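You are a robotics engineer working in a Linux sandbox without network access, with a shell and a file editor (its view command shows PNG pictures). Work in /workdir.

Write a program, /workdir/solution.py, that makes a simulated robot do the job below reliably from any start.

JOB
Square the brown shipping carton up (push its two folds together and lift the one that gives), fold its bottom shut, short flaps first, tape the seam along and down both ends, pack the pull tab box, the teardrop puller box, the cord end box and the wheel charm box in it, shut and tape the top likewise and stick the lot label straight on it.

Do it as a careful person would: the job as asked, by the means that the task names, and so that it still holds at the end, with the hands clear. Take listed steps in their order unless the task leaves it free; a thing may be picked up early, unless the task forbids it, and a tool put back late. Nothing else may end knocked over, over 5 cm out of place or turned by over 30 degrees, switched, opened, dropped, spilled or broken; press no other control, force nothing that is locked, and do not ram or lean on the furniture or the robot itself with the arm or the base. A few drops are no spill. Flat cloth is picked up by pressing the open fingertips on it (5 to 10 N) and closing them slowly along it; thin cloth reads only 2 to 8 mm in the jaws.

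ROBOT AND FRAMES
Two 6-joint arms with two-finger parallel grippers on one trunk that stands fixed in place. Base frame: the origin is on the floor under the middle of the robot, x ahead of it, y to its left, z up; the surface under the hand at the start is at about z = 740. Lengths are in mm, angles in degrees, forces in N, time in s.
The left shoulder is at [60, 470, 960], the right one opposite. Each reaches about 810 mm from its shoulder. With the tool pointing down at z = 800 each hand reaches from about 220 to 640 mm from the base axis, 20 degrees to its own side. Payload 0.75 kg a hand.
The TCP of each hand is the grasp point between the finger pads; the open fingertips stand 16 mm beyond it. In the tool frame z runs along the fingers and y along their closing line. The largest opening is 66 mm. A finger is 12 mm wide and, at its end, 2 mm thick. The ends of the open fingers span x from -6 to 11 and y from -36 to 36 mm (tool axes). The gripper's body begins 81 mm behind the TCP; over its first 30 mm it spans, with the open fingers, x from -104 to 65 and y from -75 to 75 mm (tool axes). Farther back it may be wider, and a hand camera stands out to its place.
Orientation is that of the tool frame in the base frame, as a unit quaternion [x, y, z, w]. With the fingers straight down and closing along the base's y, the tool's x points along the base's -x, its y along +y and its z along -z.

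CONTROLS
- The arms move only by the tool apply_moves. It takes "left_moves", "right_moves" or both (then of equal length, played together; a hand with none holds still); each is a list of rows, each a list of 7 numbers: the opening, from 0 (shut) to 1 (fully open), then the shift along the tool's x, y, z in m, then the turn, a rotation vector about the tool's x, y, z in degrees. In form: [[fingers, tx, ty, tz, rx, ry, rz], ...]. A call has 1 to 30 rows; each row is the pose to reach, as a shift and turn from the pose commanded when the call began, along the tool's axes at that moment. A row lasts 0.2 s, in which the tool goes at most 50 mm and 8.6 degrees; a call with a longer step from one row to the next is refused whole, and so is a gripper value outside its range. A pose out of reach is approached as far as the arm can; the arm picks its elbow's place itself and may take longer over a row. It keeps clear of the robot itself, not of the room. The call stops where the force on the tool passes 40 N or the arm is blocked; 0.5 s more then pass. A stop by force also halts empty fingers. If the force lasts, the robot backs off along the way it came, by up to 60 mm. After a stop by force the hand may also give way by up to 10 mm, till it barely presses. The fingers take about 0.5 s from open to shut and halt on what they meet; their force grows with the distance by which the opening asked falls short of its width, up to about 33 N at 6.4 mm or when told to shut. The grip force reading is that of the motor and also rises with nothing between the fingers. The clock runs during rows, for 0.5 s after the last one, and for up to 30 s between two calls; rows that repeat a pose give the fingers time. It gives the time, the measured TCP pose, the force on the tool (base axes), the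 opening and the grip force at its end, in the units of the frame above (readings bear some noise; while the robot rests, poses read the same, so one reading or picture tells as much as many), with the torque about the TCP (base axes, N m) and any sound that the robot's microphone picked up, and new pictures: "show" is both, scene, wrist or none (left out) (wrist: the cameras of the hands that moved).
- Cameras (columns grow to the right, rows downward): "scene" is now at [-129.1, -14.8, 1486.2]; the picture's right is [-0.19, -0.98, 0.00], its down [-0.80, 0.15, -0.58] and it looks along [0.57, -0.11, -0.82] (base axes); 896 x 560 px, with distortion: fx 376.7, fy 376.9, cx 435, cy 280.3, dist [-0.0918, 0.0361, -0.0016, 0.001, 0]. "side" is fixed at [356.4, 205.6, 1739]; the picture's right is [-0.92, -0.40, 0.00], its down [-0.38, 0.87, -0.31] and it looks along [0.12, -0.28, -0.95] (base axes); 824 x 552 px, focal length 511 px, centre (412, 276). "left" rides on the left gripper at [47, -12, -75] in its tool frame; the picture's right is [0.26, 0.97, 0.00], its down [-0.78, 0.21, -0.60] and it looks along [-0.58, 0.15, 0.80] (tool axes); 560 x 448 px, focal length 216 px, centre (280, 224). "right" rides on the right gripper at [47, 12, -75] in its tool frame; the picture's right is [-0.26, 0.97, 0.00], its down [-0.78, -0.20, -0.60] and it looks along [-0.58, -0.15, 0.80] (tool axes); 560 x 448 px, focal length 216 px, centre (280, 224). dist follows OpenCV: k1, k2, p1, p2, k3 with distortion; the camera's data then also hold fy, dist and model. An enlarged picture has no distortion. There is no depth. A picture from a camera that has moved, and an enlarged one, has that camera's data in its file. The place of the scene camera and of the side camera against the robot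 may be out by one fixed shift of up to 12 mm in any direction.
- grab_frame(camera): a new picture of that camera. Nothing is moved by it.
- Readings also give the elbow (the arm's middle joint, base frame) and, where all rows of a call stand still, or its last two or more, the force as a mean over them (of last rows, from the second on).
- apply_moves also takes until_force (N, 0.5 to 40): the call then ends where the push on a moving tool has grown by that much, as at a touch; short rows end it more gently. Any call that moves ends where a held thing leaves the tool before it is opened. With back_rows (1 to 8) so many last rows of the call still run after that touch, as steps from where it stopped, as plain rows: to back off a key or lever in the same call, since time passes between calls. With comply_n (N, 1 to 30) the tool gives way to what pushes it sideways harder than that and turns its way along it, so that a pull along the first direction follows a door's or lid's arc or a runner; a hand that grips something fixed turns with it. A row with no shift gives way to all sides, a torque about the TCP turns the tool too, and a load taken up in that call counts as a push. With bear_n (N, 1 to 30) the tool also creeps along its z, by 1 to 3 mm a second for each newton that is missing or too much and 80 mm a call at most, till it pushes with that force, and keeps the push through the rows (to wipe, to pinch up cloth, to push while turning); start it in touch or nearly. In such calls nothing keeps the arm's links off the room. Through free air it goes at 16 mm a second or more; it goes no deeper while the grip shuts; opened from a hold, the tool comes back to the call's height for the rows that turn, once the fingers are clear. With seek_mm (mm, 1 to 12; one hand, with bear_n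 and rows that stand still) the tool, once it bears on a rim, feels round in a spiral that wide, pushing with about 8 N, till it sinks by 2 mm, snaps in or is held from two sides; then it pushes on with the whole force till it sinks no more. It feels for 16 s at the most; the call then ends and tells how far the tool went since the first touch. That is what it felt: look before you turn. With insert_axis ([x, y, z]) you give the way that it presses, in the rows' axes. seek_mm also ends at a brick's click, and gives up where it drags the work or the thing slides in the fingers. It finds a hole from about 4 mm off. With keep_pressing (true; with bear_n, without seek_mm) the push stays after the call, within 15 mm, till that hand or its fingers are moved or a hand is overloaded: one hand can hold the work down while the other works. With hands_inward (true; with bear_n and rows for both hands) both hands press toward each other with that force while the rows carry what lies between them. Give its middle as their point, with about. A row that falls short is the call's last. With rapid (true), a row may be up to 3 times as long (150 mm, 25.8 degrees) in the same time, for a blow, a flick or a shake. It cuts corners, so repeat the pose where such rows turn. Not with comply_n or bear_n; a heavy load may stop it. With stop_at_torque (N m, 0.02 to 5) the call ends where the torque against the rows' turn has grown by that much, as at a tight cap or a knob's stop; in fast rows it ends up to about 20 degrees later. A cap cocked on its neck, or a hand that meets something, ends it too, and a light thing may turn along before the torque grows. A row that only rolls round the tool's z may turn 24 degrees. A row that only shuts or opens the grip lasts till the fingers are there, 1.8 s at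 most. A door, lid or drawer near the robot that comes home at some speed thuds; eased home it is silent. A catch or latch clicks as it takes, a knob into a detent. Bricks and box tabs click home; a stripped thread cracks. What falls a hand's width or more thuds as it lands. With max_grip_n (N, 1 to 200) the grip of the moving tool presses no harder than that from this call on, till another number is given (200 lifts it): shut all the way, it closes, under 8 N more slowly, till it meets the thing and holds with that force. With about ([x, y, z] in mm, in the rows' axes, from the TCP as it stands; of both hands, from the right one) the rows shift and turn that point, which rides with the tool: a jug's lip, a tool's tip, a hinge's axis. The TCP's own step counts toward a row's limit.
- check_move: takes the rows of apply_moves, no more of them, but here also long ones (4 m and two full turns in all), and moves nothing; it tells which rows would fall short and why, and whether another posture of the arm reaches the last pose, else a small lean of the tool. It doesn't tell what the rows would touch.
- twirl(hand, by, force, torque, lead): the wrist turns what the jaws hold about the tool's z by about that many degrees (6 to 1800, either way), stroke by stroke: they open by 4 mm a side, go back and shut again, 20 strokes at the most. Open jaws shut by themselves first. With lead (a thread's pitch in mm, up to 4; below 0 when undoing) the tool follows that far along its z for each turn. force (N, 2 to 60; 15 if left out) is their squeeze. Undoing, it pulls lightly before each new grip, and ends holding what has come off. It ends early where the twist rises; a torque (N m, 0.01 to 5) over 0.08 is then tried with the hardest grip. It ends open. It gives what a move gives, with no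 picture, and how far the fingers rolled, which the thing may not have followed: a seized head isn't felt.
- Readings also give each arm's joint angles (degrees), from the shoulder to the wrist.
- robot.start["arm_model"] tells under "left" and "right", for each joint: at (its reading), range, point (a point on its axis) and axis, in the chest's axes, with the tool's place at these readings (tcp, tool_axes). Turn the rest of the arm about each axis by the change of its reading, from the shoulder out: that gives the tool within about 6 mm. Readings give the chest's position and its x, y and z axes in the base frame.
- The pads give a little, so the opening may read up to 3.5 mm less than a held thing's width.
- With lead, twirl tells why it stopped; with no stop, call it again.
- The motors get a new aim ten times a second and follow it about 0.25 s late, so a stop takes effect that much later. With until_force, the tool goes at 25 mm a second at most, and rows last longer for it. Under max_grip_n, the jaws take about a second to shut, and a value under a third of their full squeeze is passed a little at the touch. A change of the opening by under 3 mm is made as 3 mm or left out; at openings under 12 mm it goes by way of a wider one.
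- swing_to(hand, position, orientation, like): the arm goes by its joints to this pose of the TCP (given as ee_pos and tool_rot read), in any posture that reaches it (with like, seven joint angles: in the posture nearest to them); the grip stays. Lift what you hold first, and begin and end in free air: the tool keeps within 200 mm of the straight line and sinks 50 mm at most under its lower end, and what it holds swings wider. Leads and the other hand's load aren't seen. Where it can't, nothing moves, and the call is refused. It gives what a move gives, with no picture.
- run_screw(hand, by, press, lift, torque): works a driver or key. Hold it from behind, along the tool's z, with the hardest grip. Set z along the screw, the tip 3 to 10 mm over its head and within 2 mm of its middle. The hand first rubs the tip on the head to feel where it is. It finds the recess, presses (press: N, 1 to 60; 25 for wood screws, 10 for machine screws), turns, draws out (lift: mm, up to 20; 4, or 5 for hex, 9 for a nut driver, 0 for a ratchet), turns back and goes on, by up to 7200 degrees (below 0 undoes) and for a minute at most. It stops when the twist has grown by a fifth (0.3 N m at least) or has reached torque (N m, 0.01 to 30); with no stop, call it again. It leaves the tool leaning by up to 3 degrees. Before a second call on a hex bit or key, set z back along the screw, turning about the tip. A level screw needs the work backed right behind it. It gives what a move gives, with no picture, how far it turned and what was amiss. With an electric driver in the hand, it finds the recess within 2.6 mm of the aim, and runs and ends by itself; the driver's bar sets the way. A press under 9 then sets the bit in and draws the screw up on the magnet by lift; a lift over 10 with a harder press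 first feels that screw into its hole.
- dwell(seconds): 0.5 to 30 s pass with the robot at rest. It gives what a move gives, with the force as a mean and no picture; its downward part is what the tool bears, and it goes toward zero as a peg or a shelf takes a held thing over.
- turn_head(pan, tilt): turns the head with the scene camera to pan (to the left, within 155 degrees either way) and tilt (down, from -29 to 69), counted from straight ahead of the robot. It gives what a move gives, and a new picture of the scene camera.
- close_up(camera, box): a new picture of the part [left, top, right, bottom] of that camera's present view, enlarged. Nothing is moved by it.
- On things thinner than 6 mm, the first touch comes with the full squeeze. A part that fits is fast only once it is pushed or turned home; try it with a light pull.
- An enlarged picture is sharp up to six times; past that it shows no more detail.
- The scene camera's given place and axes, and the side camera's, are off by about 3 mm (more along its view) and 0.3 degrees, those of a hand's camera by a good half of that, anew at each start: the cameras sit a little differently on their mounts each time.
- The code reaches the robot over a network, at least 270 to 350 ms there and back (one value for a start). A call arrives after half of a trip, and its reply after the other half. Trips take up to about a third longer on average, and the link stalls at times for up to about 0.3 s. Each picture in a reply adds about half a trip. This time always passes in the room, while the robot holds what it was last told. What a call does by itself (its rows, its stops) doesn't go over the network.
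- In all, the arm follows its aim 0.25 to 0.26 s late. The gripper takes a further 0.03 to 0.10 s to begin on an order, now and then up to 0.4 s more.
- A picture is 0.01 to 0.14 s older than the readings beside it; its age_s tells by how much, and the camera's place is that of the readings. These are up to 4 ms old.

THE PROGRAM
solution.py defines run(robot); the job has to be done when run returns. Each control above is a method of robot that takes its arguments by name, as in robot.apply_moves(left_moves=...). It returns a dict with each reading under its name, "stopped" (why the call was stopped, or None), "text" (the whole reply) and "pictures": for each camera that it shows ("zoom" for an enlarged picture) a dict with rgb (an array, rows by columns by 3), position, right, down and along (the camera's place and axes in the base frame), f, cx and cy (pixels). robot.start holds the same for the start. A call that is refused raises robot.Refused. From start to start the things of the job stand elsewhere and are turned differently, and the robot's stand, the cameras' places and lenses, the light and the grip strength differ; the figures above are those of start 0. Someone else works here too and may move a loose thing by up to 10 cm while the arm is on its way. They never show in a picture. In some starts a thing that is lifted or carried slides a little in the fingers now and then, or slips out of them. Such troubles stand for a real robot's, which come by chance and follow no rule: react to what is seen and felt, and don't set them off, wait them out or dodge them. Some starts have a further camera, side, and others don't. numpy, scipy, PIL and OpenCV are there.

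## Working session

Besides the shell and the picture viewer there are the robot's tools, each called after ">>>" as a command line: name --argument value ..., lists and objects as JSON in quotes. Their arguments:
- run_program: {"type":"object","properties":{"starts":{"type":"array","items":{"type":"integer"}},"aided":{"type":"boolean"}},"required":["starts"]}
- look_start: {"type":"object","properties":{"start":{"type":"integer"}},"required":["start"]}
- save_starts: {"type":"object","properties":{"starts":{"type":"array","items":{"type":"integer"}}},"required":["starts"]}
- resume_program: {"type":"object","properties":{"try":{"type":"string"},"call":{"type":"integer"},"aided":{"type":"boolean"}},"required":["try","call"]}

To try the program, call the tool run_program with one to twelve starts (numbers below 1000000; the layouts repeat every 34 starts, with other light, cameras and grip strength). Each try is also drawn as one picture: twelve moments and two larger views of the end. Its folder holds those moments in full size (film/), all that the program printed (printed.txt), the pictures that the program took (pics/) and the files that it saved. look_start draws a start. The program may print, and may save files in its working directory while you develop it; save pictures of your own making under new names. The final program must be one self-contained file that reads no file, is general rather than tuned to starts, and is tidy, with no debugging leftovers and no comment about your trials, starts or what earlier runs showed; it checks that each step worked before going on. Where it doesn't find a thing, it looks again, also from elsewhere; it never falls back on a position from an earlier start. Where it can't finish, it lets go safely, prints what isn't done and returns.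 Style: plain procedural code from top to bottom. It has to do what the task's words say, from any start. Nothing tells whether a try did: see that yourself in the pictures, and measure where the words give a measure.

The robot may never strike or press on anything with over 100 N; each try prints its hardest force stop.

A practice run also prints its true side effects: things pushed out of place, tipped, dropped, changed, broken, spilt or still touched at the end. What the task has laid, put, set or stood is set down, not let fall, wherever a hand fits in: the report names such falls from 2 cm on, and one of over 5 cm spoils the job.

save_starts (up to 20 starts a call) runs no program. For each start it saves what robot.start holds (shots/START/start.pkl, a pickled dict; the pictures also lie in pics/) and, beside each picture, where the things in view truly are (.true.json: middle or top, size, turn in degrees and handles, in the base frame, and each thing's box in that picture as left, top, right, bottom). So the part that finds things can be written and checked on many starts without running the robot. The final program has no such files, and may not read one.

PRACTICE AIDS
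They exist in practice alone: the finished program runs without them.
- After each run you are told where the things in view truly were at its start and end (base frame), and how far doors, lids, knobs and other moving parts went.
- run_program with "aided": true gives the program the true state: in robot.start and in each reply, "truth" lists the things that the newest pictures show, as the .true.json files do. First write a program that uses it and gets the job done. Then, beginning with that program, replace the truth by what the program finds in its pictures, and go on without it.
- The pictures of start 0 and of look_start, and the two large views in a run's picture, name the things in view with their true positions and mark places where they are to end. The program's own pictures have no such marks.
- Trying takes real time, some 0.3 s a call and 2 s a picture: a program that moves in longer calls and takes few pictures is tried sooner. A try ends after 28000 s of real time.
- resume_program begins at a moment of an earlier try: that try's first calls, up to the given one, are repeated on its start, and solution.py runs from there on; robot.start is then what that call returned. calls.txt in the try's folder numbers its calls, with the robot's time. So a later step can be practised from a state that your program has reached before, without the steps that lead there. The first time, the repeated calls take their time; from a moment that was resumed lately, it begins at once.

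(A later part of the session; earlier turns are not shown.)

```bash
cd /workdir && sed -n 1,380p dev/steps.py
```

```text
# ---------------------------------------------------------------- folding

HALF_LENGTH = 114
FLAPS = {'left': ((-70.5, 70.5), (108, 112)), 'right': ((-70.5, 70.5), (-112, -108)),
         'near': ((-77.5, -73.5), (-107.5, 107.5)), 'far': ((73.5, 77.5), (-107.5, 107.5))}
BOTTOM, TOP = 909, 836
TIP = vec(2.5, 0, 16)
PAD = vec(2.5, 0, 6)
SLACK = np.zeros(3)
SHUT_JAWS = [to(g=0), to(), to(), to()]
carton = {}


def stand_at(pose):
    """Notes where the carton stands: s runs along its seam to the left, c across it away from the robot."""
    c, s, _ = rz(pose[2]).T
    carton.update(pose=vec(pose), centre=vec(pose[0], pose[1], 0), yaw=pose[2], s=s, c=c)
    return s, c


def standing(shape):
    """The standing carton and its upright flaps: shape is its pose and the angle by which it is out of square."""
    top = carton['top']
    body = np.vstack([block((-77.5, 77.5), (-107.5, 107.5), (741, top - 1)), block((-70.5, 70.5), (-112, 112), (741, top - 1)),
                      block((-77.5, 77.5), (-111, 111), (top - 92, top - 4))])
    parts = [body] + [block(*FLAPS[name], (top - 4, top + 72)) for name in FLAPS if name not in carton['bent']]
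    return [at(shape, part + np.outer(part[:, 0], [0, sind(shape[3]), 0])) for part in parts]


def locate():
    """Looks where the standing carton is now."""
    return stand_at(see_carton(standing, [40, 40, 15, 4], np.r_[carton['pose'], 0])[:3])


def on(s, c, z):
    return carton['centre'] + s * carton['s'] + c * carton['c'] + z * UP


def leaning(toward, by, closing):
    """Tool orientation for fingers that point down and, by that angle, toward a level direction."""
    return axes(toward * sind(by) - UP * cosd(by), closing)


def short_flap_arc(end, hinge, angle, off=0):
    """The place for a fingertip that pushes a short flap (end: 1 left, -1 right) which stands at that angle."""
    r = 62 - angle / 6
    return on(end * (111 - r * sind(angle) + (7 + off) * cosd(angle)), 0, hinge + r * cosd(angle) + (7 + off) * sind(angle))


def pinch_flap(name, pinch):
    """Pinches a flap with the right hand, trying also to either side of where it should stand. Gives its angle."""
    for angle in (carton['bent'].get(name, 0) + off for off in (0, 25, -25)):
        go('right', [to(*pinch(angle, 45), .65), to(*pinch(angle, 20)), to(*pinch(angle))] + SHUT_JAWS)
        if arm['right']['width'] > .8:
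            return angle
        go('right', [to(g=.65), to(), to(*pinch(angle, 45))])
    raise Trouble(f'the {name} flap was not gripped')


def bend_right_flap(goal):
    """Bends the right flap in a pinch, which does not shear the carton, and draws the carton to the goal by it."""
    def pinch(angle, back=0):
        Q, R = rot(-carton['c'] * angle), leaning(carton['c'], 25, carton['s'])
        return on(-111, -10, carton['top'] - 6) + Q @ (67 * UP - back * R[:, 2]), Q @ R

    arm['right']['contact'] = PAD
    go('right', via('right', *pinch(0, 55), .65))
    locate()
    go('right', [to(*pinch(a)) for a in [*range(pinch_flap('right', pinch) + 8, 40, 8), 40, 32, 24]], turn=4)
    was, way, carton['bent']['right'] = carton['pose'], [], 15
    for f in (.25, .5, .75, 1):
        stand_at(between(was, goal, f))
        way.append(to(*pinch(22)))
    go('right', way + [to(), to(g=.35), to(), to(*pinch(22, 45))], step=15, turn=4)
    check('creased')


def fold_short_flaps():
    """Creases the right flap until it stays down, and leaves the left hand holding the left one down."""
    s, c, hinge, bent = carton['s'], carton['c'], carton['top'] - 6, carton['bent']
    arm['right']['contact'] = arm['left']['contact'] = TIP
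    move(via('left', on(175, 0, hinge + 70), leaning(-s, 28, c), 1), via('right', on(-150, 0, hinge + 120), leaning(s, 50, -c), 1))
    s, c = locate()
    if bent['right'] < 50:
        move([to(on(135, 0, hinge - 5)), to(on(120, 0, hinge - 5))],
             [to(short_flap_arc(-1, hinge, 10, 25)), to(short_flap_arc(-1, hinge, 18, 4))], step=20)
        pushes = [(a, 3 * cosd(a) * s) for a in (30, 45, 60, 75, 90)]
        move([to(push=-f / 2) for a, f in pushes],
             [to(short_flap_arc(-1, hinge, a), push=f - 4 * sind(a) * UP) for a, f in pushes] + [to()], step=8)
        check('pushed')
        move([to(push=SLACK), to(aim('left') + 15 * s)], [to(short_flap_arc(-1, hinge, 70, 10), push=SLACK), to(on(-100, 0, hinge + 85))])
        bent['right'] = 50
    move([to(g=0), to(short_flap_arc(1, hinge, 0, 10) + 20 * c)], [to(on(-100, 0, hinge + 85)), to(R=leaning(c, 10, s))])
    for along in (-100, -106, -94):
        s, c = locate()
        go('right', to(on(along, 0, hinge + 60)))
        settle('right', within=2)
        go('right', [to(on(along, 0, hinge + 20)), to(on(along + 3, 0, hinge - 23)), to()], step=12)
        note('straddle', lag('right'))
        if lag('right')[2] > -14:
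            break
        go('right', [to(on(along, 0, hinge + 20)), to(on(along, 0, hinge + 85))], step=20)
    else:
        raise Trouble('the right flap could not be creased')
    go('right', [to(on(-109, 0, hinge - 23), g=14 / 66), to(), to()], step=12)
    check('straddled')
    go('right', [to(g=.5), to(on(-88, 0, hinge - 20), g=.8)], step=8)
    pushes = [(a, 4 * cosd(a) * s) for a in (0, 15, 30, 45, 60, 75, 92)]
    move([to(short_flap_arc(1, hinge, a) + 20 * c, push=-f - 3 * sind(a) * UP) for a, f in pushes] + [to()],
         [to(push=f) for a, f in pushes], step=8)
    check('left pushed')
    bent['left'] = 50
    require(np.linalg.norm(lag('left')) < 20, 'the left flap did not fold')
    go('right', [to(on(-92, 0, hinge - 20), g=1, push=SLACK), to(), to(on(-92, 0, hinge + 95))], step=20)
    check('shorts')


def gapes():
    """Tells whether the hole between the short flaps shows, as it does unless the long ones lie flat."""
    if DRY: return False
    far, near = (vec([on(s, side * c, carton['top']) for s in range(-32, -4, 3) for c in range(10, 52, 3)]) for side in (1, -1))
    view = look('scene', np.vstack([far, near]))
    dark = sample(view, view['light'], far) < .6 * np.median(sample(view, view['light'], near))
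    note('gapes', 100 * np.median(sample(view, view['light'], far)) / np.median(sample(view, view['light'], near)), 100 * sample(view, hue(view, 'card'), far).mean())
    return np.mean(dark | ~sample(view, hue(view, 'card'), far)) > .4


def hold_shut():
    """Presses both long flaps flat under the left fingertips."""
    top = carton['top']
    if not arm['left']['push'].any():
        s, c = locate()
        arm['left']['contact'] = TIP
        go('left', to(vec(*aim('left')[:2], max(aim('left')[2], top + 85))))
        go('left', via('left', on(75, 0, top + 85), leaning(-s, 28, c), 1) + [to(on(75, 0, top + 28), push=-4 * UP)], step=20)
    go('left', [to(on(75, 0, top + 16), g=.7, push=-8 * UP), to(on(75, 0, top + 4), g=.5, push=-15 * UP), to()], step=5)
    check('shut')
    locate()
    require(abs(point('left')[2] - top - 2) < 11 and not gapes(), 'the flaps do not lie flat')


def fold_long_flaps():
    """Creases the long flaps in a pinch and hands one after the other over to the left fingers, which hold them shut."""
    hinge, bent = carton['top'] - 2, carton['bent']
    arm['right']['contact'], arm['left']['contact'] = PAD, TIP

    def pinch(side, angle, back=0):
        Q, R = rot(-side * carton['s'] * angle), leaning(carton['s'], 58, side * carton['c'])
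        return on(-94, side * 75.5, hinge) + Q @ (63 * UP - back * R[:, 2]), Q @ R

    def slide_off(place):
        go('right', [to(*place, .35), to(), to(place[0] - 42 * s + 8 * UP)], step=15)

    near, far = partial(pinch, -1), partial(pinch, 1)
    go('right', via('right', on(-150, -76, hinge + 125), near(0)[1], .65))
    s, c = locate()
    go('right', [to(*near(a)) for a in [*range(pinch_flap('near', near) + 8, 48, 8), 48]], turn=4)
    check('near 48')
    require(np.linalg.norm(lag('right')) < 18, 'the near flap did not fold')
    bent['near'] = 42
    off_flap = [to(on(100, 20, hinge + 28), push=SLACK), to(on(165, 0, hinge + 85))]
    go('left', off_flap if arm['left']['push'].any() else via('left', on(165, 0, hinge + 85), leaning(-s, 28, c), 0))
    go('right', [to(*near(a)) for a in (56, 64, 72, 76)], turn=4.5)
    go('left', [to(on(80, -32, hinge + 70), leaning(-s, 28, c)), to(on(75, -32, hinge + 22), push=-2 * UP), to()], step=15)
    check('near 76')
    slide_off(near(68))
    check('near off')
    go('left', [to(on(75, -30, hinge + 6), push=-11 * UP), to(), to(push=-8 * UP)], step=5)
    check('near')
    go('right', via('right', on(-145, 60, hinge + 110), far(0)[1], .65))
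    s, c = locate()
    go('right', [to(*far(a)) for a in [*range(pinch_flap('far', far) + 8, 72, 8), 72]], turn=4)
    check('far')
    bent['far'] = 42
    require(np.linalg.norm(lag('right')) < 18, 'the far flap did not fold')
    go('left', [to(on(75, -34, hinge + 22), push=SLACK), to(on(75, -38, hinge + 45)), to(on(75, -30, hinge + 68))], step=12)
    check('lifted')
    go('left', [to(on(75, -16, hinge + 68), g=1), to(), to(), to(on(75, -9, hinge + 46)), to(on(75, 0, hinge + 28), push=-4 * UP)], step=12)
    check('both')
    slide_off(far(62))
    go('right', to(aim('right') - 55 * s + 42 * UP))
    check('out')
    hold_shut()


def shut_flaps(goal):
    """Folds the flaps that are still to be folded, the short ones first."""
    if 'right' not in carton['bent']:
        bend_right_flap(goal)
    if 'near' not in carton['bent']:
        fold_short_flaps()
    fold_long_flaps()


# ---------------------------------------------------------------- taping

GRIP_ON_GUN, ROLLER_ON_GUN = vec(-42, -18.3, 774), vec(141.5, -50.5, 769)
GUN_RIM = disc(37.5, 9, 53.5, [TABLE])
MIDDLE = vec(2.5, 0, 0)
AS_GRIPPED = vec(0, 0, 0, 0, -10, 0)
gun = {}


def in_hand(points, slip):
    """Points of the gun in the right tool's frame, when the gun has slipped by this shift and turn in the jaws."""
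    return (points - GRIP_ON_GUN) @ DOWN @ rot(slip[3:]).T + MIDDLE + slip[:3]


def see_gun_in_hand():
    """Looks how the gun has slipped in the right hand, and gives the distance by which that moves its roller."""
    a = arm['right']

    def parts_at(slip):
        return [in_hand(part, slip) @ a['facing'].T + a['at'] for part in (GUN_HUB, GUN_HANDLE)]

    guesses = [AS_GRIPPED + [0, 0, 0, 0, pivot, 0] for pivot in (-8, 0, 12, 24, 36)]
    view = look('right', parts_at(np.zeros(6))[0], 90)
    view['light'][cover(view, [block((-150, -25), (27, 120), (-24, -14)) @ a['facing'].T + a['at']])] = 0
    edge = rim(view, hue(view, 'pink'), [part for guess in guesses for part in parts_at(guess)])
    if len(edge) < 60:
        return np.inf
    found = [fit(lambda x: gaps(view, edge, parts_at(x)), guess, [6, .7, 2, 1, 20, 1]) for guess in guesses]
    gun['slip'] = max(found, key=lambda slip: (abs(slip[4]) < 50) * np.sum(np.abs(gaps(view, edge, parts_at(slip))) < 1.5))
    noteview('gun', view, hue(view, 'pink'), parts_at(gun['slip']), gun['slip'], np.mean(np.abs(gaps(view, edge, parts_at(gun['slip']))) < 1.5))
    gun_report()
    return np.linalg.norm(in_hand(ROLLER_ON_GUN, gun['slip']) - in_hand(ROLLER_ON_GUN, AS_GRIPPED))


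def gun_leaning(by):
    """Tool orientation in which the gun's handle leads along the seam, raised by that angle."""
    return rz(gun['skew']) @ axes(carton['c'], UP * cosd(by) - carton['s'] * sind(by)) @ rot(gun['slip'][3:]).T


def skew_gun():
    """Sets the gun as little askew to the seam as the forearm's range allows at the carton's right end."""
    a = arm['right']
    for gun['skew'] in range(0, -6, -1):
        R = gun_leaning(92)
        q, _ = inverse('right', on(-150, 0, carton['top'] - 20) - R @ a['contact'], R, a['q'])
        if abs(q[3] - a['offset'][3]) < 170:
            break
    note('skew', gun['skew'], q[3], a['offset'][3])


def draw_gun_near():
    """Drags the gun by its handle to where the hand can get upright over it, if it lies farther off."""
    a = arm['right']
    pose = find('tape gun')
    handle = at(pose, GRIP_ON_GUN - [20, 0, 0])
    outward = vec(*(at(pose, GRIP_ON_GUN) - a['shoulder'])[:2], 0)
    too_far = np.linalg.norm(outward) - 520
    if too_far > 35:
        R = rot(min(too_far / 3.5, 35) * np.cross(unit(outward), UP)) @ rz(pose[2]) @ DOWN
        near = handle - too_far * unit(outward)
        go('right', via('right', handle - 90 * R[:, 2], R, 1) + [to(handle - 40 * R[:, 2])])
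        settle('right', within=2)
        go('right', [to(handle), to(g=.3), to(), to(), to(near), to(g=1), to(), to(), to(near + 70 * UP)], step=10)
        rest('right')


def grip_gun():
    """Grips the gun's handle next to the roll and gives the gun's pose."""
    a = arm['right']
    a['contact'], gun['slip'] = MIDDLE, AS_GRIPPED.copy()
    draw_gun_near()
    pose = hover('tape gun', 'right', lambda pose: (at(pose, GRIP_ON_GUN) + 70 * UP, rz(pose[2]) @ DOWN))
    grip, R = gun_raised(pose, 0)[:2]
    go('right', to(grip + 28 * UP, R))
    settle('right')
    go('right', [to(grip)] + SHUT_JAWS, step=10)
    require(18 < a['width'] < 26, 'the tape gun was not gripped')
    a.update(holds='tape gun', load=2.6, load_at=vec(-70, 25, 0))
    return pose


def gun_raised(pose, f, lift=0):
    """The way point at which the gun from that pose is rolled onto its rim, f of the way to where it can be lifted."""
    turn = rz(between(pose[2], 30, f)) @ rx(-62 * f)
    height = TABLE + lift - ((GUN_RIM - GRIP_ON_GUN) @ turn.T)[:, 2].min()
    return to(vec(*between(at(pose, GRIP_ON_GUN)[:2], (385, -490), f), height), turn @ DOWN @ rot(gun['slip'][3:]).T)


def gun_aloft():
    return to(vec(450, -420, 1020), rz(75) @ ry(45) @ rx(-78) @ DOWN)


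def gun_over(x):
    """The way point at which the hand carries the gun over the seam, clear of the carton."""
    R = rz(-4 * (x < 0)) @ axes(carton['c'] + .08 * UP, UP * cosd(66) - carton['s'] * sind(66))
    return to(on(x, 0, carton['top'] + 222), R, push=SLACK)


def move_gun(place):
    """Moves the gun to that place, barely off the table, unless it lies there already."""
    if moved(find('tape gun'), place) > 25:
        pose = grip_gun()
        go('right', [gun_raised(pose, 0, 12), gun_raised(place, 0, 12)], step=15)
        put_gun_down(place)
        rest('right')
        require(moved(find('tape gun'), place) < 25, 'the tape gun is not in its place')


def take_gun():
    """Flat, the gun would pivot in the jaws; so it is rolled onto its rim before it is lifted."""
    pose = grip_gun()
    go('right', [gun_raised(pose, f) for f in np.linspace(.125, 1, 8)], step=15, turn=4)
    gun_report()
    go('right', [gun_raised(pose, 1, 60), gun_aloft()], step=20, turn=5)
    require(see_gun_in_hand() < 35, 'the tape gun slipped in the hand')


def put_gun_down(pose):
    a = arm['right']
    a['contact'] = MIDDLE
    if aim('right')[2] > 900 or aim('right')[2] > 850 and aim('right')[1] > -370:
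        x = (aim('right') - carton['centre']) @ carton['s']
        if x > -250:
            go('right', [gun_over(min(x, 200)), gun_over(-172)], step=25, turn=5)
        go('right', gun_aloft(), step=25, turn=5)
        see_gun_in_hand()
        a['contact'] = in_hand(GRIP_ON_GUN, gun['slip'])
        go('right', gun_raised(pose, 1, 60), step=25, turn=5)
    if a['R'][2, 2] > -.8:
        go('right', [gun_raised(pose, f) for f in np.linspace(1, .125, 8)], step=12, turn=4)
    go('right', [gun_raised(pose, 0), to()], step=8, turn=4)
    a.update(holds=None, load=0.0)
    go('right', [to(), to(g=.8), to(), to(), to(aim('right') + 60 * UP), to(aim('right') + 180 * UP)])
    seen['tape gun'] = pose


def pry(angle):
    """Reckons with the gun as turned by that angle between the jaws, which a push across it pries apart."""
    gun['slip'][5] = angle
    arm['right']['contact'] = in_hand(ROLLER_ON_GUN, gun['slip'])


def tape_wall(end, lean, heights):
    """Rolls along an end wall (1 left, -1 right), turning the hand toward it until the roller presses hard enough."""
    way, stuck = -end * carton['s'], False
    for z in heights:
        for _ in range(9):
            go('right', [to(on(end * 123, 0, carton['top'] + z), gun_leaning(lean), push=5.5 * way), to()], step=5, turn=2.5)
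            stuck |= heard('rip')
            require(np.linalg.norm(np.cross(lag('right'), way)) < 35, 'the tape gun was held up')
            missing = -lag('right') @ way / give('right', way) - (.3 if z == heights[0] else 1.1)
            note(f'wall{z}', '   F', 5.5 + lag('right') @ way / give('right', way), 'w', arm['right']['width'], 'pry', gun['slip'][5])
            if missing < 0 or arm['right']['width'] > 27.5 or z > -8:
                break
            require(abs(gun['slip'][5]) < 24, 'an end wall was not felt')
            pry(gun['slip'][5] + end * np.clip(4 * missing, 2, 5))
        check(f'far{z}' if end > 0 else f'near{z}')
    require(stuck, 'the tape did not stick on an end wall')


def tape_seam():
    """Rolls one strip up the right end, along the seam and down the left end, and cuts it."""
    s, top = locate()[0], carton['top']

    def roll(x, lean, force):
        return to(on(x, 0, top + 12), gun_leaning(lean), push=force * (.12 * s - UP))

    go('right', gun_over(-172), step=25, turn=5)
    require(see_gun_in_hand() < 45, 'the tape gun slipped in the hand')
    pry(0)
    skew_gun()
    go('right', [to(on(-152, 0, top - 25), gun_leaning(92)), to(on(-140, 0, top - 54))], step=20)
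    settle('right')
    check('gun')
    move(to(push=-3 * s - 15 * UP), to(on(-126, 0, top - 50)), step=5)
    tape_wall(-1, 92, (-46, -30, -14, -2))
    pry(0)
    move(to(push=-15 * UP), [to(on(-124, 0, top + 14), gun_leaning(92), push=SLACK), to(on(-120, 0, top + 28)), to(on(-102, 0, top + 28)), to()],
         step=5, turn=3)
    require(see_gun_in_hand() < 45, 'the tape gun slipped in the hand')
    pry(0)
    go('right', [to(on(-99, 0, top + 24), gun_leaning(91)), to()], step=5, turn=3)
    check('over')
    go('right', [to(on(-96, 0, top + 12)), roll(-92, 90, 5.5), to()], step=5)
```

```bash
cd /workdir && sed -n 381,720p dev/steps.py; cat dev/main.py dev/tail.py
```

```text
    check('edge')
    require(lag('right') @ s < 15, 'the tape gun was held up')
    go('right', roll(0, 90, 5.5), step=10)
    require(heard('rip'), 'the tape did not stick on the seam')
    away = rz(site['taping'][2] + 44)[:, 0]
    go('left', [to(push=SLACK), to(on(85, 15, top + 30)), to(on(88, 56, top + 30), leaning(-away, 58, np.cross(away, UP)), .35),
                to(on(84, 52, top + 4)), to(push=-12 * UP)], step=15)
    check('half')
    gun['skew'] = np.clip(20 - carton['yaw'], 0, 3.5)
    for x, lean, force in ((60, 62, 5), (92, 46, 4.7), (112, 44, 4.5), (124, 44, 4.5), (136, 44, 4.2)):
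        go('right', roll(x, lean, force), step=8, turn=4)
        check(f's{x}')
        require(lag('right') @ s < 30, 'the tape gun was held up')
    go('right', [to(on(138, 0, top), gun_leaning(42), push=SLACK), to(on(136, 0, top - 10), gun_leaning(36)), to()], step=5)
    settle('right', within=2)
    check('beyond')
    move(to(push=3 * s - 12 * UP), to(on(126, 0, top - 10)), step=2)
    tape_wall(1, 34, (-11, -30, -52))
    for lean in (45, 52, 58, 65, 72):
        go('right', [to(R=gun_leaning(lean)), to()], turn=3)
        if heard('snap'):
            break
    pry(0)
    move(to(push=-12 * UP), [to(on(126, 0, top - 52), gun_leaning(lean), push=SLACK), to(on(150, 0, top - 35), gun_leaning(65)),
                            to(on(150, -10, top + 50), gun_leaning(75))], step=15, turn=4)
    go('left', [to(push=SLACK), to(aim('left') + 40 * UP + 30 * away), to(on(200, 150, top + 100))])
    check('taped')


def tape_up(home):
    """Tapes the shut carton where both arms reach, sets the gun down at home and looks at the seam."""
    locate()
    off = carton['pose'] - site['taping']
    astray = np.linalg.norm(off[:2]) > 18 or abs(off[2]) > 6
    if astray or not arm['left']['push'].any() or np.linalg.norm(aim('left') - on(75, 0, carton['top'])) > 30:
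        let_go(['left'])
        rest(*HANDS)
        if astray:
            shift_carton(site['taping'])
            rest('right')
        hold_shut()
    take_gun()
    tape_seam()
    put_gun_down(home)
    rest(*HANDS)
    locate()
    if not DRY: snap('scene', f"taped{carton['top']}", on(0, 0, carton['top']), 400)
    require(taped_share(carton['top']) > .95, 'the tape does not cover the seam')
    require(ends_taped(), 'the tape does not go down both ends')


def taped_share(top):
    """The share of a seam at that height that shows tape."""
    if DRY: return 1
    seam = vec([on(x, y, top) for x in range(-104, 105, 4) for y in (-8, 8)])
    view = look('scene', seam)
    note('seam', 100 * sample(view, hue(view, 'orange'), seam).mean())
    return sample(view, hue(view, 'orange'), seam).mean()


def ends_taped():
    """Looks with both hands' cameras whether the tape, browner than the card beside it, goes down the end walls."""
    top, browner = carton['top'], []
    move(*[gaze(h, on(end * 235, -10, top + 85), on(end * 114, 0, top - 25)) for h, end in zip(HANDS, (1, -1))])
    for h, end in zip(HANDS, (1, -1)):
        if DRY: browner = [1]; continue
        view = look(h, vec([on(end * 114, y, top - z) for y in (-70, 70) for z in (0, 90)]), 10)
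        view['truth'] = dict(pose=carton['pose'], top=top, end=end)  # dbg
        keepview(f'end{top}{h[0]}{int(latest["time"])}', view)
        for z in range(12, 37, 6):
            lane, beside = (sample(view, view['warm'] + view['red'], [on(end * 113, y + middle, top - z) for y in range(-10, 11, 2)])
                            for middle in (0, 46))
            browner.append(np.median(lane) - np.median(beside))
    note('ends', 100 * vec(browner))
    rest(*HANDS)
    return min(browner) > .12


# ---------------------------------------------------------------- carrying the carton

def clasp(pose, z, roll, gap=1, squeeze=0):
    """Way points at which the open fingertips of both hands point at the carton's end walls."""
    s, c = stand_at(pose)
    lean = 90 - 12 * cosd(roll)
    return [to(on(end * (HALF_LENGTH + gap), 0, z), rot(-s * roll) @ leaning(-end * s, lean, -end * c), 1, -end * squeeze * s)
            for end in (1, -1)]


def clasped(pose, z, roll):
    return clasp(pose, z, roll, squeeze=10)


def both(legs, **options):
    return move(*map(list, zip(*legs)), **options)


def take_carton(z, roll):
    """Clasps the carton by its end walls; that also turns it back if it stands turned farther than the left wrist goes."""
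    locate()
    pose = vec(*carton['pose'][:2], min(carton['pose'][2], 22))
    for h in HANDS:
        arm[h]['contact'] = TIP
    move(*[via(h, *way[:3]) for h, way in zip(HANDS, clasp(pose, 970, roll, 50))])
    both([clasp(pose, z + 30, roll, 25), clasp(pose, z, roll, 14)])
    settle(*HANDS, within=2, tries=2)
    both([clasp(pose, z, roll)] + [clasped(pose, z, roll)] * 2, step=6)
    check('clasped')
    return pose


def leave_carton(pose, z, roll):
    both([clasped(pose, z - 6, roll)] * 2, step=5)
    check('down')
    both([clasp(pose, z - 3, roll), clasp(pose, z + 2, roll, 15)], step=6)
    both([clasp(pose, z + 40, roll, 30), clasp(pose, 980, roll, 50)])


def turn_over(goal):
    """Lifts the carton between both hands, rolls it half a turn and sets it down at the goal."""
    start = take_carton(838, -15)
    both([clasped(start, 885, -15)] + [clasped(between(start, goal, f), 900, -15) for f in (1 / 3, 2 / 3, 1)], step=15, turn=4)
    check('lifted')
    both([clasped(goal, 900, roll) for roll in (30, 75, 120, 165)], turn=6)
    check('rolled')
    both([clasped(goal, 825, 165)], step=12)
    leave_carton(goal, 811, 165)
    rest(*HANDS)
    locate()
    require(taped_share(BOTTOM) < .5, 'the carton was not turned over')
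    carton.update(top=TOP, bent={})
    locate()


def shift_carton(goal):
    """Carries the standing carton to the goal, barely off the table."""
    z, roll = (821, 160) if carton['top'] == TOP else (838, -15)
    start = take_carton(z, roll)
    both([clasped(between(start, goal, f), z + 8, roll) for f in (0, 1 / 3, 2 / 3, 1)], step=12, turn=3)
    check('shifted')
    leave_carton(goal, z, roll)
    locate()


# ---------------------------------------------------------------- packing and labelling

# For each box in turn: its place along the seam, the level that it stands on, and the tilt that keeps the hand off the flaps.
PACKING = (70, 748, 22), (0, 744, 0), (70, 782, 22), (0, 778, 0)


def in_carton(name):
    """Looks into the carton with the left hand's camera for a box."""
    arm['left']['contact'] = TIP
    go('left', to(vec(*aim('left')[:2], max(aim('left')[2], 955))))
    go('left', via('left', on(25, -45, 965), rz(carton['yaw']) @ ry(-20) @ DOWN, 1) + [to()])
    inside = at(carton['pose'], block((-72, 72), (-107, 107), (TABLE + 8, TOP)))
    view = look('left', inside, 0)
    keepview('packed' + name[0], view)
    if BOXES[name]:
        return (hue(view, BOXES[name]) & cover(view, [inside])).sum() > 600 * (view['f'] / 280) ** 2
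    return any(spot_rectangle(view, (90, 52), z, carton['pose'], 80, range(0, 180, 4)) is not None for z in (816, 780))


def pack_box(name, s, floor, tilt):
    if name not in seen and in_carton(name):
        return
    park_box(name)
    take_box(name, 20, 195)
    del seen[name]
    locate()
    place = shifted(carton['pose'], 0, s)
    put_box(place, floor, 955, 20, 20, tilt)
    box_report('packed', name, place)
    require(in_carton(name), f'the {name} is not in the carton')


def label_grip(ahead):
    return axes(ahead * cosd(24) - UP * sind(24), -UP)


def take_label():
    """Pinches the label's free end and peels it off the feeder."""
    def grip(pose, back, up):
        return at(pose, [-51 - back, 0, LABEL_LEVEL + up]), label_grip(rz(pose[2])[:, 0])

    arm['left']['contact'] = PAD
    pose = hover('label', 'left', lambda pose: grip(pose, 76, 70), .6)
    go('left', to(*grip(pose, 41, 10)))
    settle('left')
    for back in (1, 4, 7):
        go('left', to(*grip(pose, back, 0)), step=8)
        settle('left')
        go('left', SHUT_JAWS)
        note('label grip', arm['left']['width'])
        if arm['left']['width'] < .9:
            break
        go('left', [to(g=.35), to(), to()])
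    else:
        raise Trouble('the label was not gripped')
    arm['left']['holds'] = 'label'
    go('left', [to(*grip(pose, back + more, up)) for more, up in ((0, 10), (15, 25), (30, 50), (50, 90), (50, 120))], step=6)
    go('left', to(*grip(pose, back + 50, 175)), step=15)
    label_report('peeled')


def label_in_hand(plane):
    """Looks how the label, which droops in two bends, has slipped in the left fingers: its shift and turn in their plane."""
    def thirds(slip):
        ends = np.cumsum([vec(-6, 0, 0)] + [38 * ry(droop)[:, 0] for droop in (0, slip[3], slip[3] + slip[4])], axis=0)
        return [at(slip, [end + [0, y, 0] for end in ends[i:i + 2] for y in (-38, 38)]) @ plane.T + point('left') for i in range(3)]

    guess = vec(4, 0, 0, 14, 5)
    if DRY: return guess[:3]
    view = look('scene', np.vstack(thirds(guess)), 45)
    bright = np.percentile(view['light'][cover(view, thirds(guess))], 80)
    white = ~hue(view, 'card') & (view['light'] > .75 * bright)
    require(white[cover(view, thirds(guess))].mean() > .2, 'the label is not in the hand')
    view['light'] = np.minimum(view['light'], .55 * bright)
    slip, share = outline_pose(view, white, thirds, guess, [15, 15, 15, 3, 3])
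    noteview('hanging', view, white, thirds(slip), slip, share)
    return (slip if share > .5 else guess)[:3]


def dab(x, stay=False):
    """Presses the right fingertips on the label, there along the seam."""
    go('right', [to(on(x, 32, TOP + 14)), to(on(x, 32, TOP + 1)), to(push=-5 * UP), to()]
       + [to(push=SLACK), to(on(x, 32, TOP + 14))] * (not stay), step=7)


def lay_label():
    """Lays the label along the far flap, free end first, and dabs it down."""
    go('left', via('left', on(40, -20, TOP + 130), label_grip(-carton['s'])))
    s, c = locate()
    a, plane = arm['left'], rz(carton['yaw'] - 90) @ ry(24)
    arm['right']['contact'] = TIP
    move(to(on(40, -48, TOP + 92), label_grip(-s)), via('right', on(-130, 10, TOP + 110), leaning(s, 35, -c), .7))
    settle('left')
    label_report('aloft')
    slip = label_in_hand(plane)
    a['contact'] = PAD + a['R'].T @ plane @ [*slip[:2], 0]
    go('left', to(on(36, 32, TOP + 90), rot(-slip[2] * plane[:, 2]) @ a['R']), step=15, turn=4)
    settle('left')
    go('left', [to(on(x, 32, TOP + z)) for x, z in ((32, 72), (34, 60), (38, 45), (42, 30), (45, 18), (47, 12), (47, 12))], step=5)
    label_report('laid')
    go('right', to(on(-48, 32, TOP + 40)))
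    dab(-46)
    dab(-20, stay=True)
    a['holds'] = None
    go('left', [to(aim('left') + 4 * UP, g=.2), to(), to(), to(aim('left') + 40 * s + 8 * UP)], step=5)
    go('left', to(on(200, 80, TOP + 100)))
    go('right', [to(push=SLACK), to(aim('right') + 14 * UP)], step=7)


def label_on_carton():
    """The label's turn against the seam, or None if it is not on the carton."""
    rest(*HANDS)
    locate()
    if DRY: return 0 if 'label' not in seen else None
    place = shifted(carton['pose'], 32, 0) + [0, 0, 90]
    found = spot_rectangle(look('scene', square(place, 110), 50), (114, 76), TOP, place, 36, place[2] + np.arange(-32, 33, 4))
    note('label', place, found)
    return None if found is None else found[2] - place[2]


def label_carton():
    """Moves the carton where the feeder leaves room, sticks the label on it and presses that down all along."""
    if label_on_carton() is None:
        if apart(outline(carton['pose'], (-78, 78), (-114, 114)), outline(seen['label'], (-200, -50), (-72, 0))) < 0:
            shift_carton(vec(site['taping'][0], min(seen['label'][1] - 198, -110), 6))
            rest('right')
        take_label()
        lay_label()
        if DRY: del seen['label']
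        places = 3, 26, 48
    else:
        arm['right']['contact'] = TIP
        go('right', via('right', on(-46, 32, TOP + 70), leaning(carton['s'], 35, -carton['c']), .7))
        places = -46, -20, 3, 26, 48
    for x in places:
        dab(x)
    label_report('stuck')
    turn = label_on_carton()
    require(turn is not None, 'the label is not on the carton')
    require(abs(turn) < 6, 'the label is not straight')


# ---------------------------------------------------------------- the job

def let_go(hands):
    """Sets down what these hands hold, ends their pushing, and draws them back and up."""
    for h in hands:
        a = arm[h]
        for _ in range(5):
            try:
                if a['holds'] == 'tape gun':
                    put_gun_down(seen['tape gun'])
                elif a['holds']:
                    feel({h: -UP}, reach=250)
                break
            except (Trouble, bot.Refused) as trouble:
                print(f'Setting down was held up, as {trouble}.')
        a.update(holds=None, load=0.0)
    for ahead in (0, 22, 45):
        ways = {}
        for h in hands:
            a = arm[h]
            back = aim(h) - 45 * a['R'][:, 2] + [ahead, 0, 10]
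            opening = min(1, a['width'] / 66 + .2) if a['width'] > .5 else None
            ways[h] = [to(push=SLACK), to(), to(g=opening), to(), to(), to(back), to(vec(*back[:2], max(back[2], 1000)))]
            if aim(h)[2] > 1000:
                ways[h] = ways[h][:5]
        try:
            move(**ways, step=20, max_grip_n=200)
            break
        except (Trouble, bot.Refused) as trouble:
            print(f'The hands were held up, as {trouble}.')
    for h in hands:
        restart(h)


def attempt(step, *arguments, hands=HANDS, tries=3):
    """Runs a step; where it goes wrong, these hands let go and it is run again."""
    for left in reversed(range(tries)):
        try:
            return step(*arguments)
        except (Trouble, bot.Refused) as trouble:
            if not left:
                raise
            print(f'Trying again, as {trouble}.')
            let_go(hands)


def get_ready(robot):
    """Takes the arms over, calibrates them, finds the things and clears the middle of the table."""
    start_arms(robot)
    for h in HANDS:
        mount_eye(h, robot.start['pictures'][h])
        restart(h)
    rest(*HANDS)
    mount_eye('scene', bot.turn_head(pan=-7, tilt=52)['pictures']['scene'])
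    attempt(calibrate)
    survey()
    stage('park')
    park_boxes()


def run(robot):
    todo = ['square the carton', 'shut its bottom', 'tape its bottom', 'pack the boxes', 'shut its top', 'tape its top',
            'stick the label on']
    try:
        get_ready(robot)

        stage('square')
        attempt(square_carton)
        stage('stand')
        attempt(stand_carton_up, site['standing'])
        todo.remove('square the carton')

        stage('shortb')
        attempt(shut_flaps, site['taping'] + [5, -11, -3])
        todo.remove('shut its bottom')
        stage('gunb')
        attempt(tape_up, seen['tape gun'], hands=['right'])
        todo.remove('tape its bottom')

        stage('flip')
        attempt(turn_over, site['packing'])
        for name, place in zip(BOXES, PACKING):
            stage('pack' + name[0])
            attempt(pack_box, name, *place)
        todo.remove('pack the boxes')

        stage('shift')
        attempt(shift_carton, site['taping'])
        stage('shortt')
        attempt(shut_flaps, site['taping'])
        todo.remove('shut its top')
        stage('gunt')
        attempt(tape_up, site['gun'], hands=['right'])
        stage('home')
        attempt(move_gun, site['gun'])
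        todo.remove('tape its top')

        stage('label')
        attempt(label_carton)
        if not DRY: snap('scene', 'end', on(0, 0, TOP), 400)
        note('ALL DONE')
        print('The carton is packed, taped and labelled.')
    except Exception as trouble:
        trace(trouble)
        print(f'Stopped, as {trouble}. Not done: {", ".join(todo)}.')
        let_go(HANDS)


# ---- dev overrides
class Done(BaseException): pass
_attempt,_ready,_run,_park=attempt,get_ready,run,park_boxes
def attempt(*a,**k):
    if SKIP[0] is None: return _attempt(*a,**k)
def get_ready(robot):
    if 'STATES' in globals():
        resume(robot)
        if stage('park'): park_boxes()
    else:
        MEM.update(side='side' in robot.start['pictures'], aided='truth' in robot.start); _ready(robot)
def trace(trouble):
    builtins.print('TROUBLE', str(trouble)[:90], [f'{f.name}:{f.lineno}' for f in traceback.extract_tb(trouble.__traceback__)][2:8])
    print('TROUBLE', repr(trouble), [f'{f.name}:{f.lineno}' for f in traceback.extract_tb(trouble.__traceback__)])
    if DRY: raise trouble
def run(robot):
    try: _run(robot)
    except Done: pass
```

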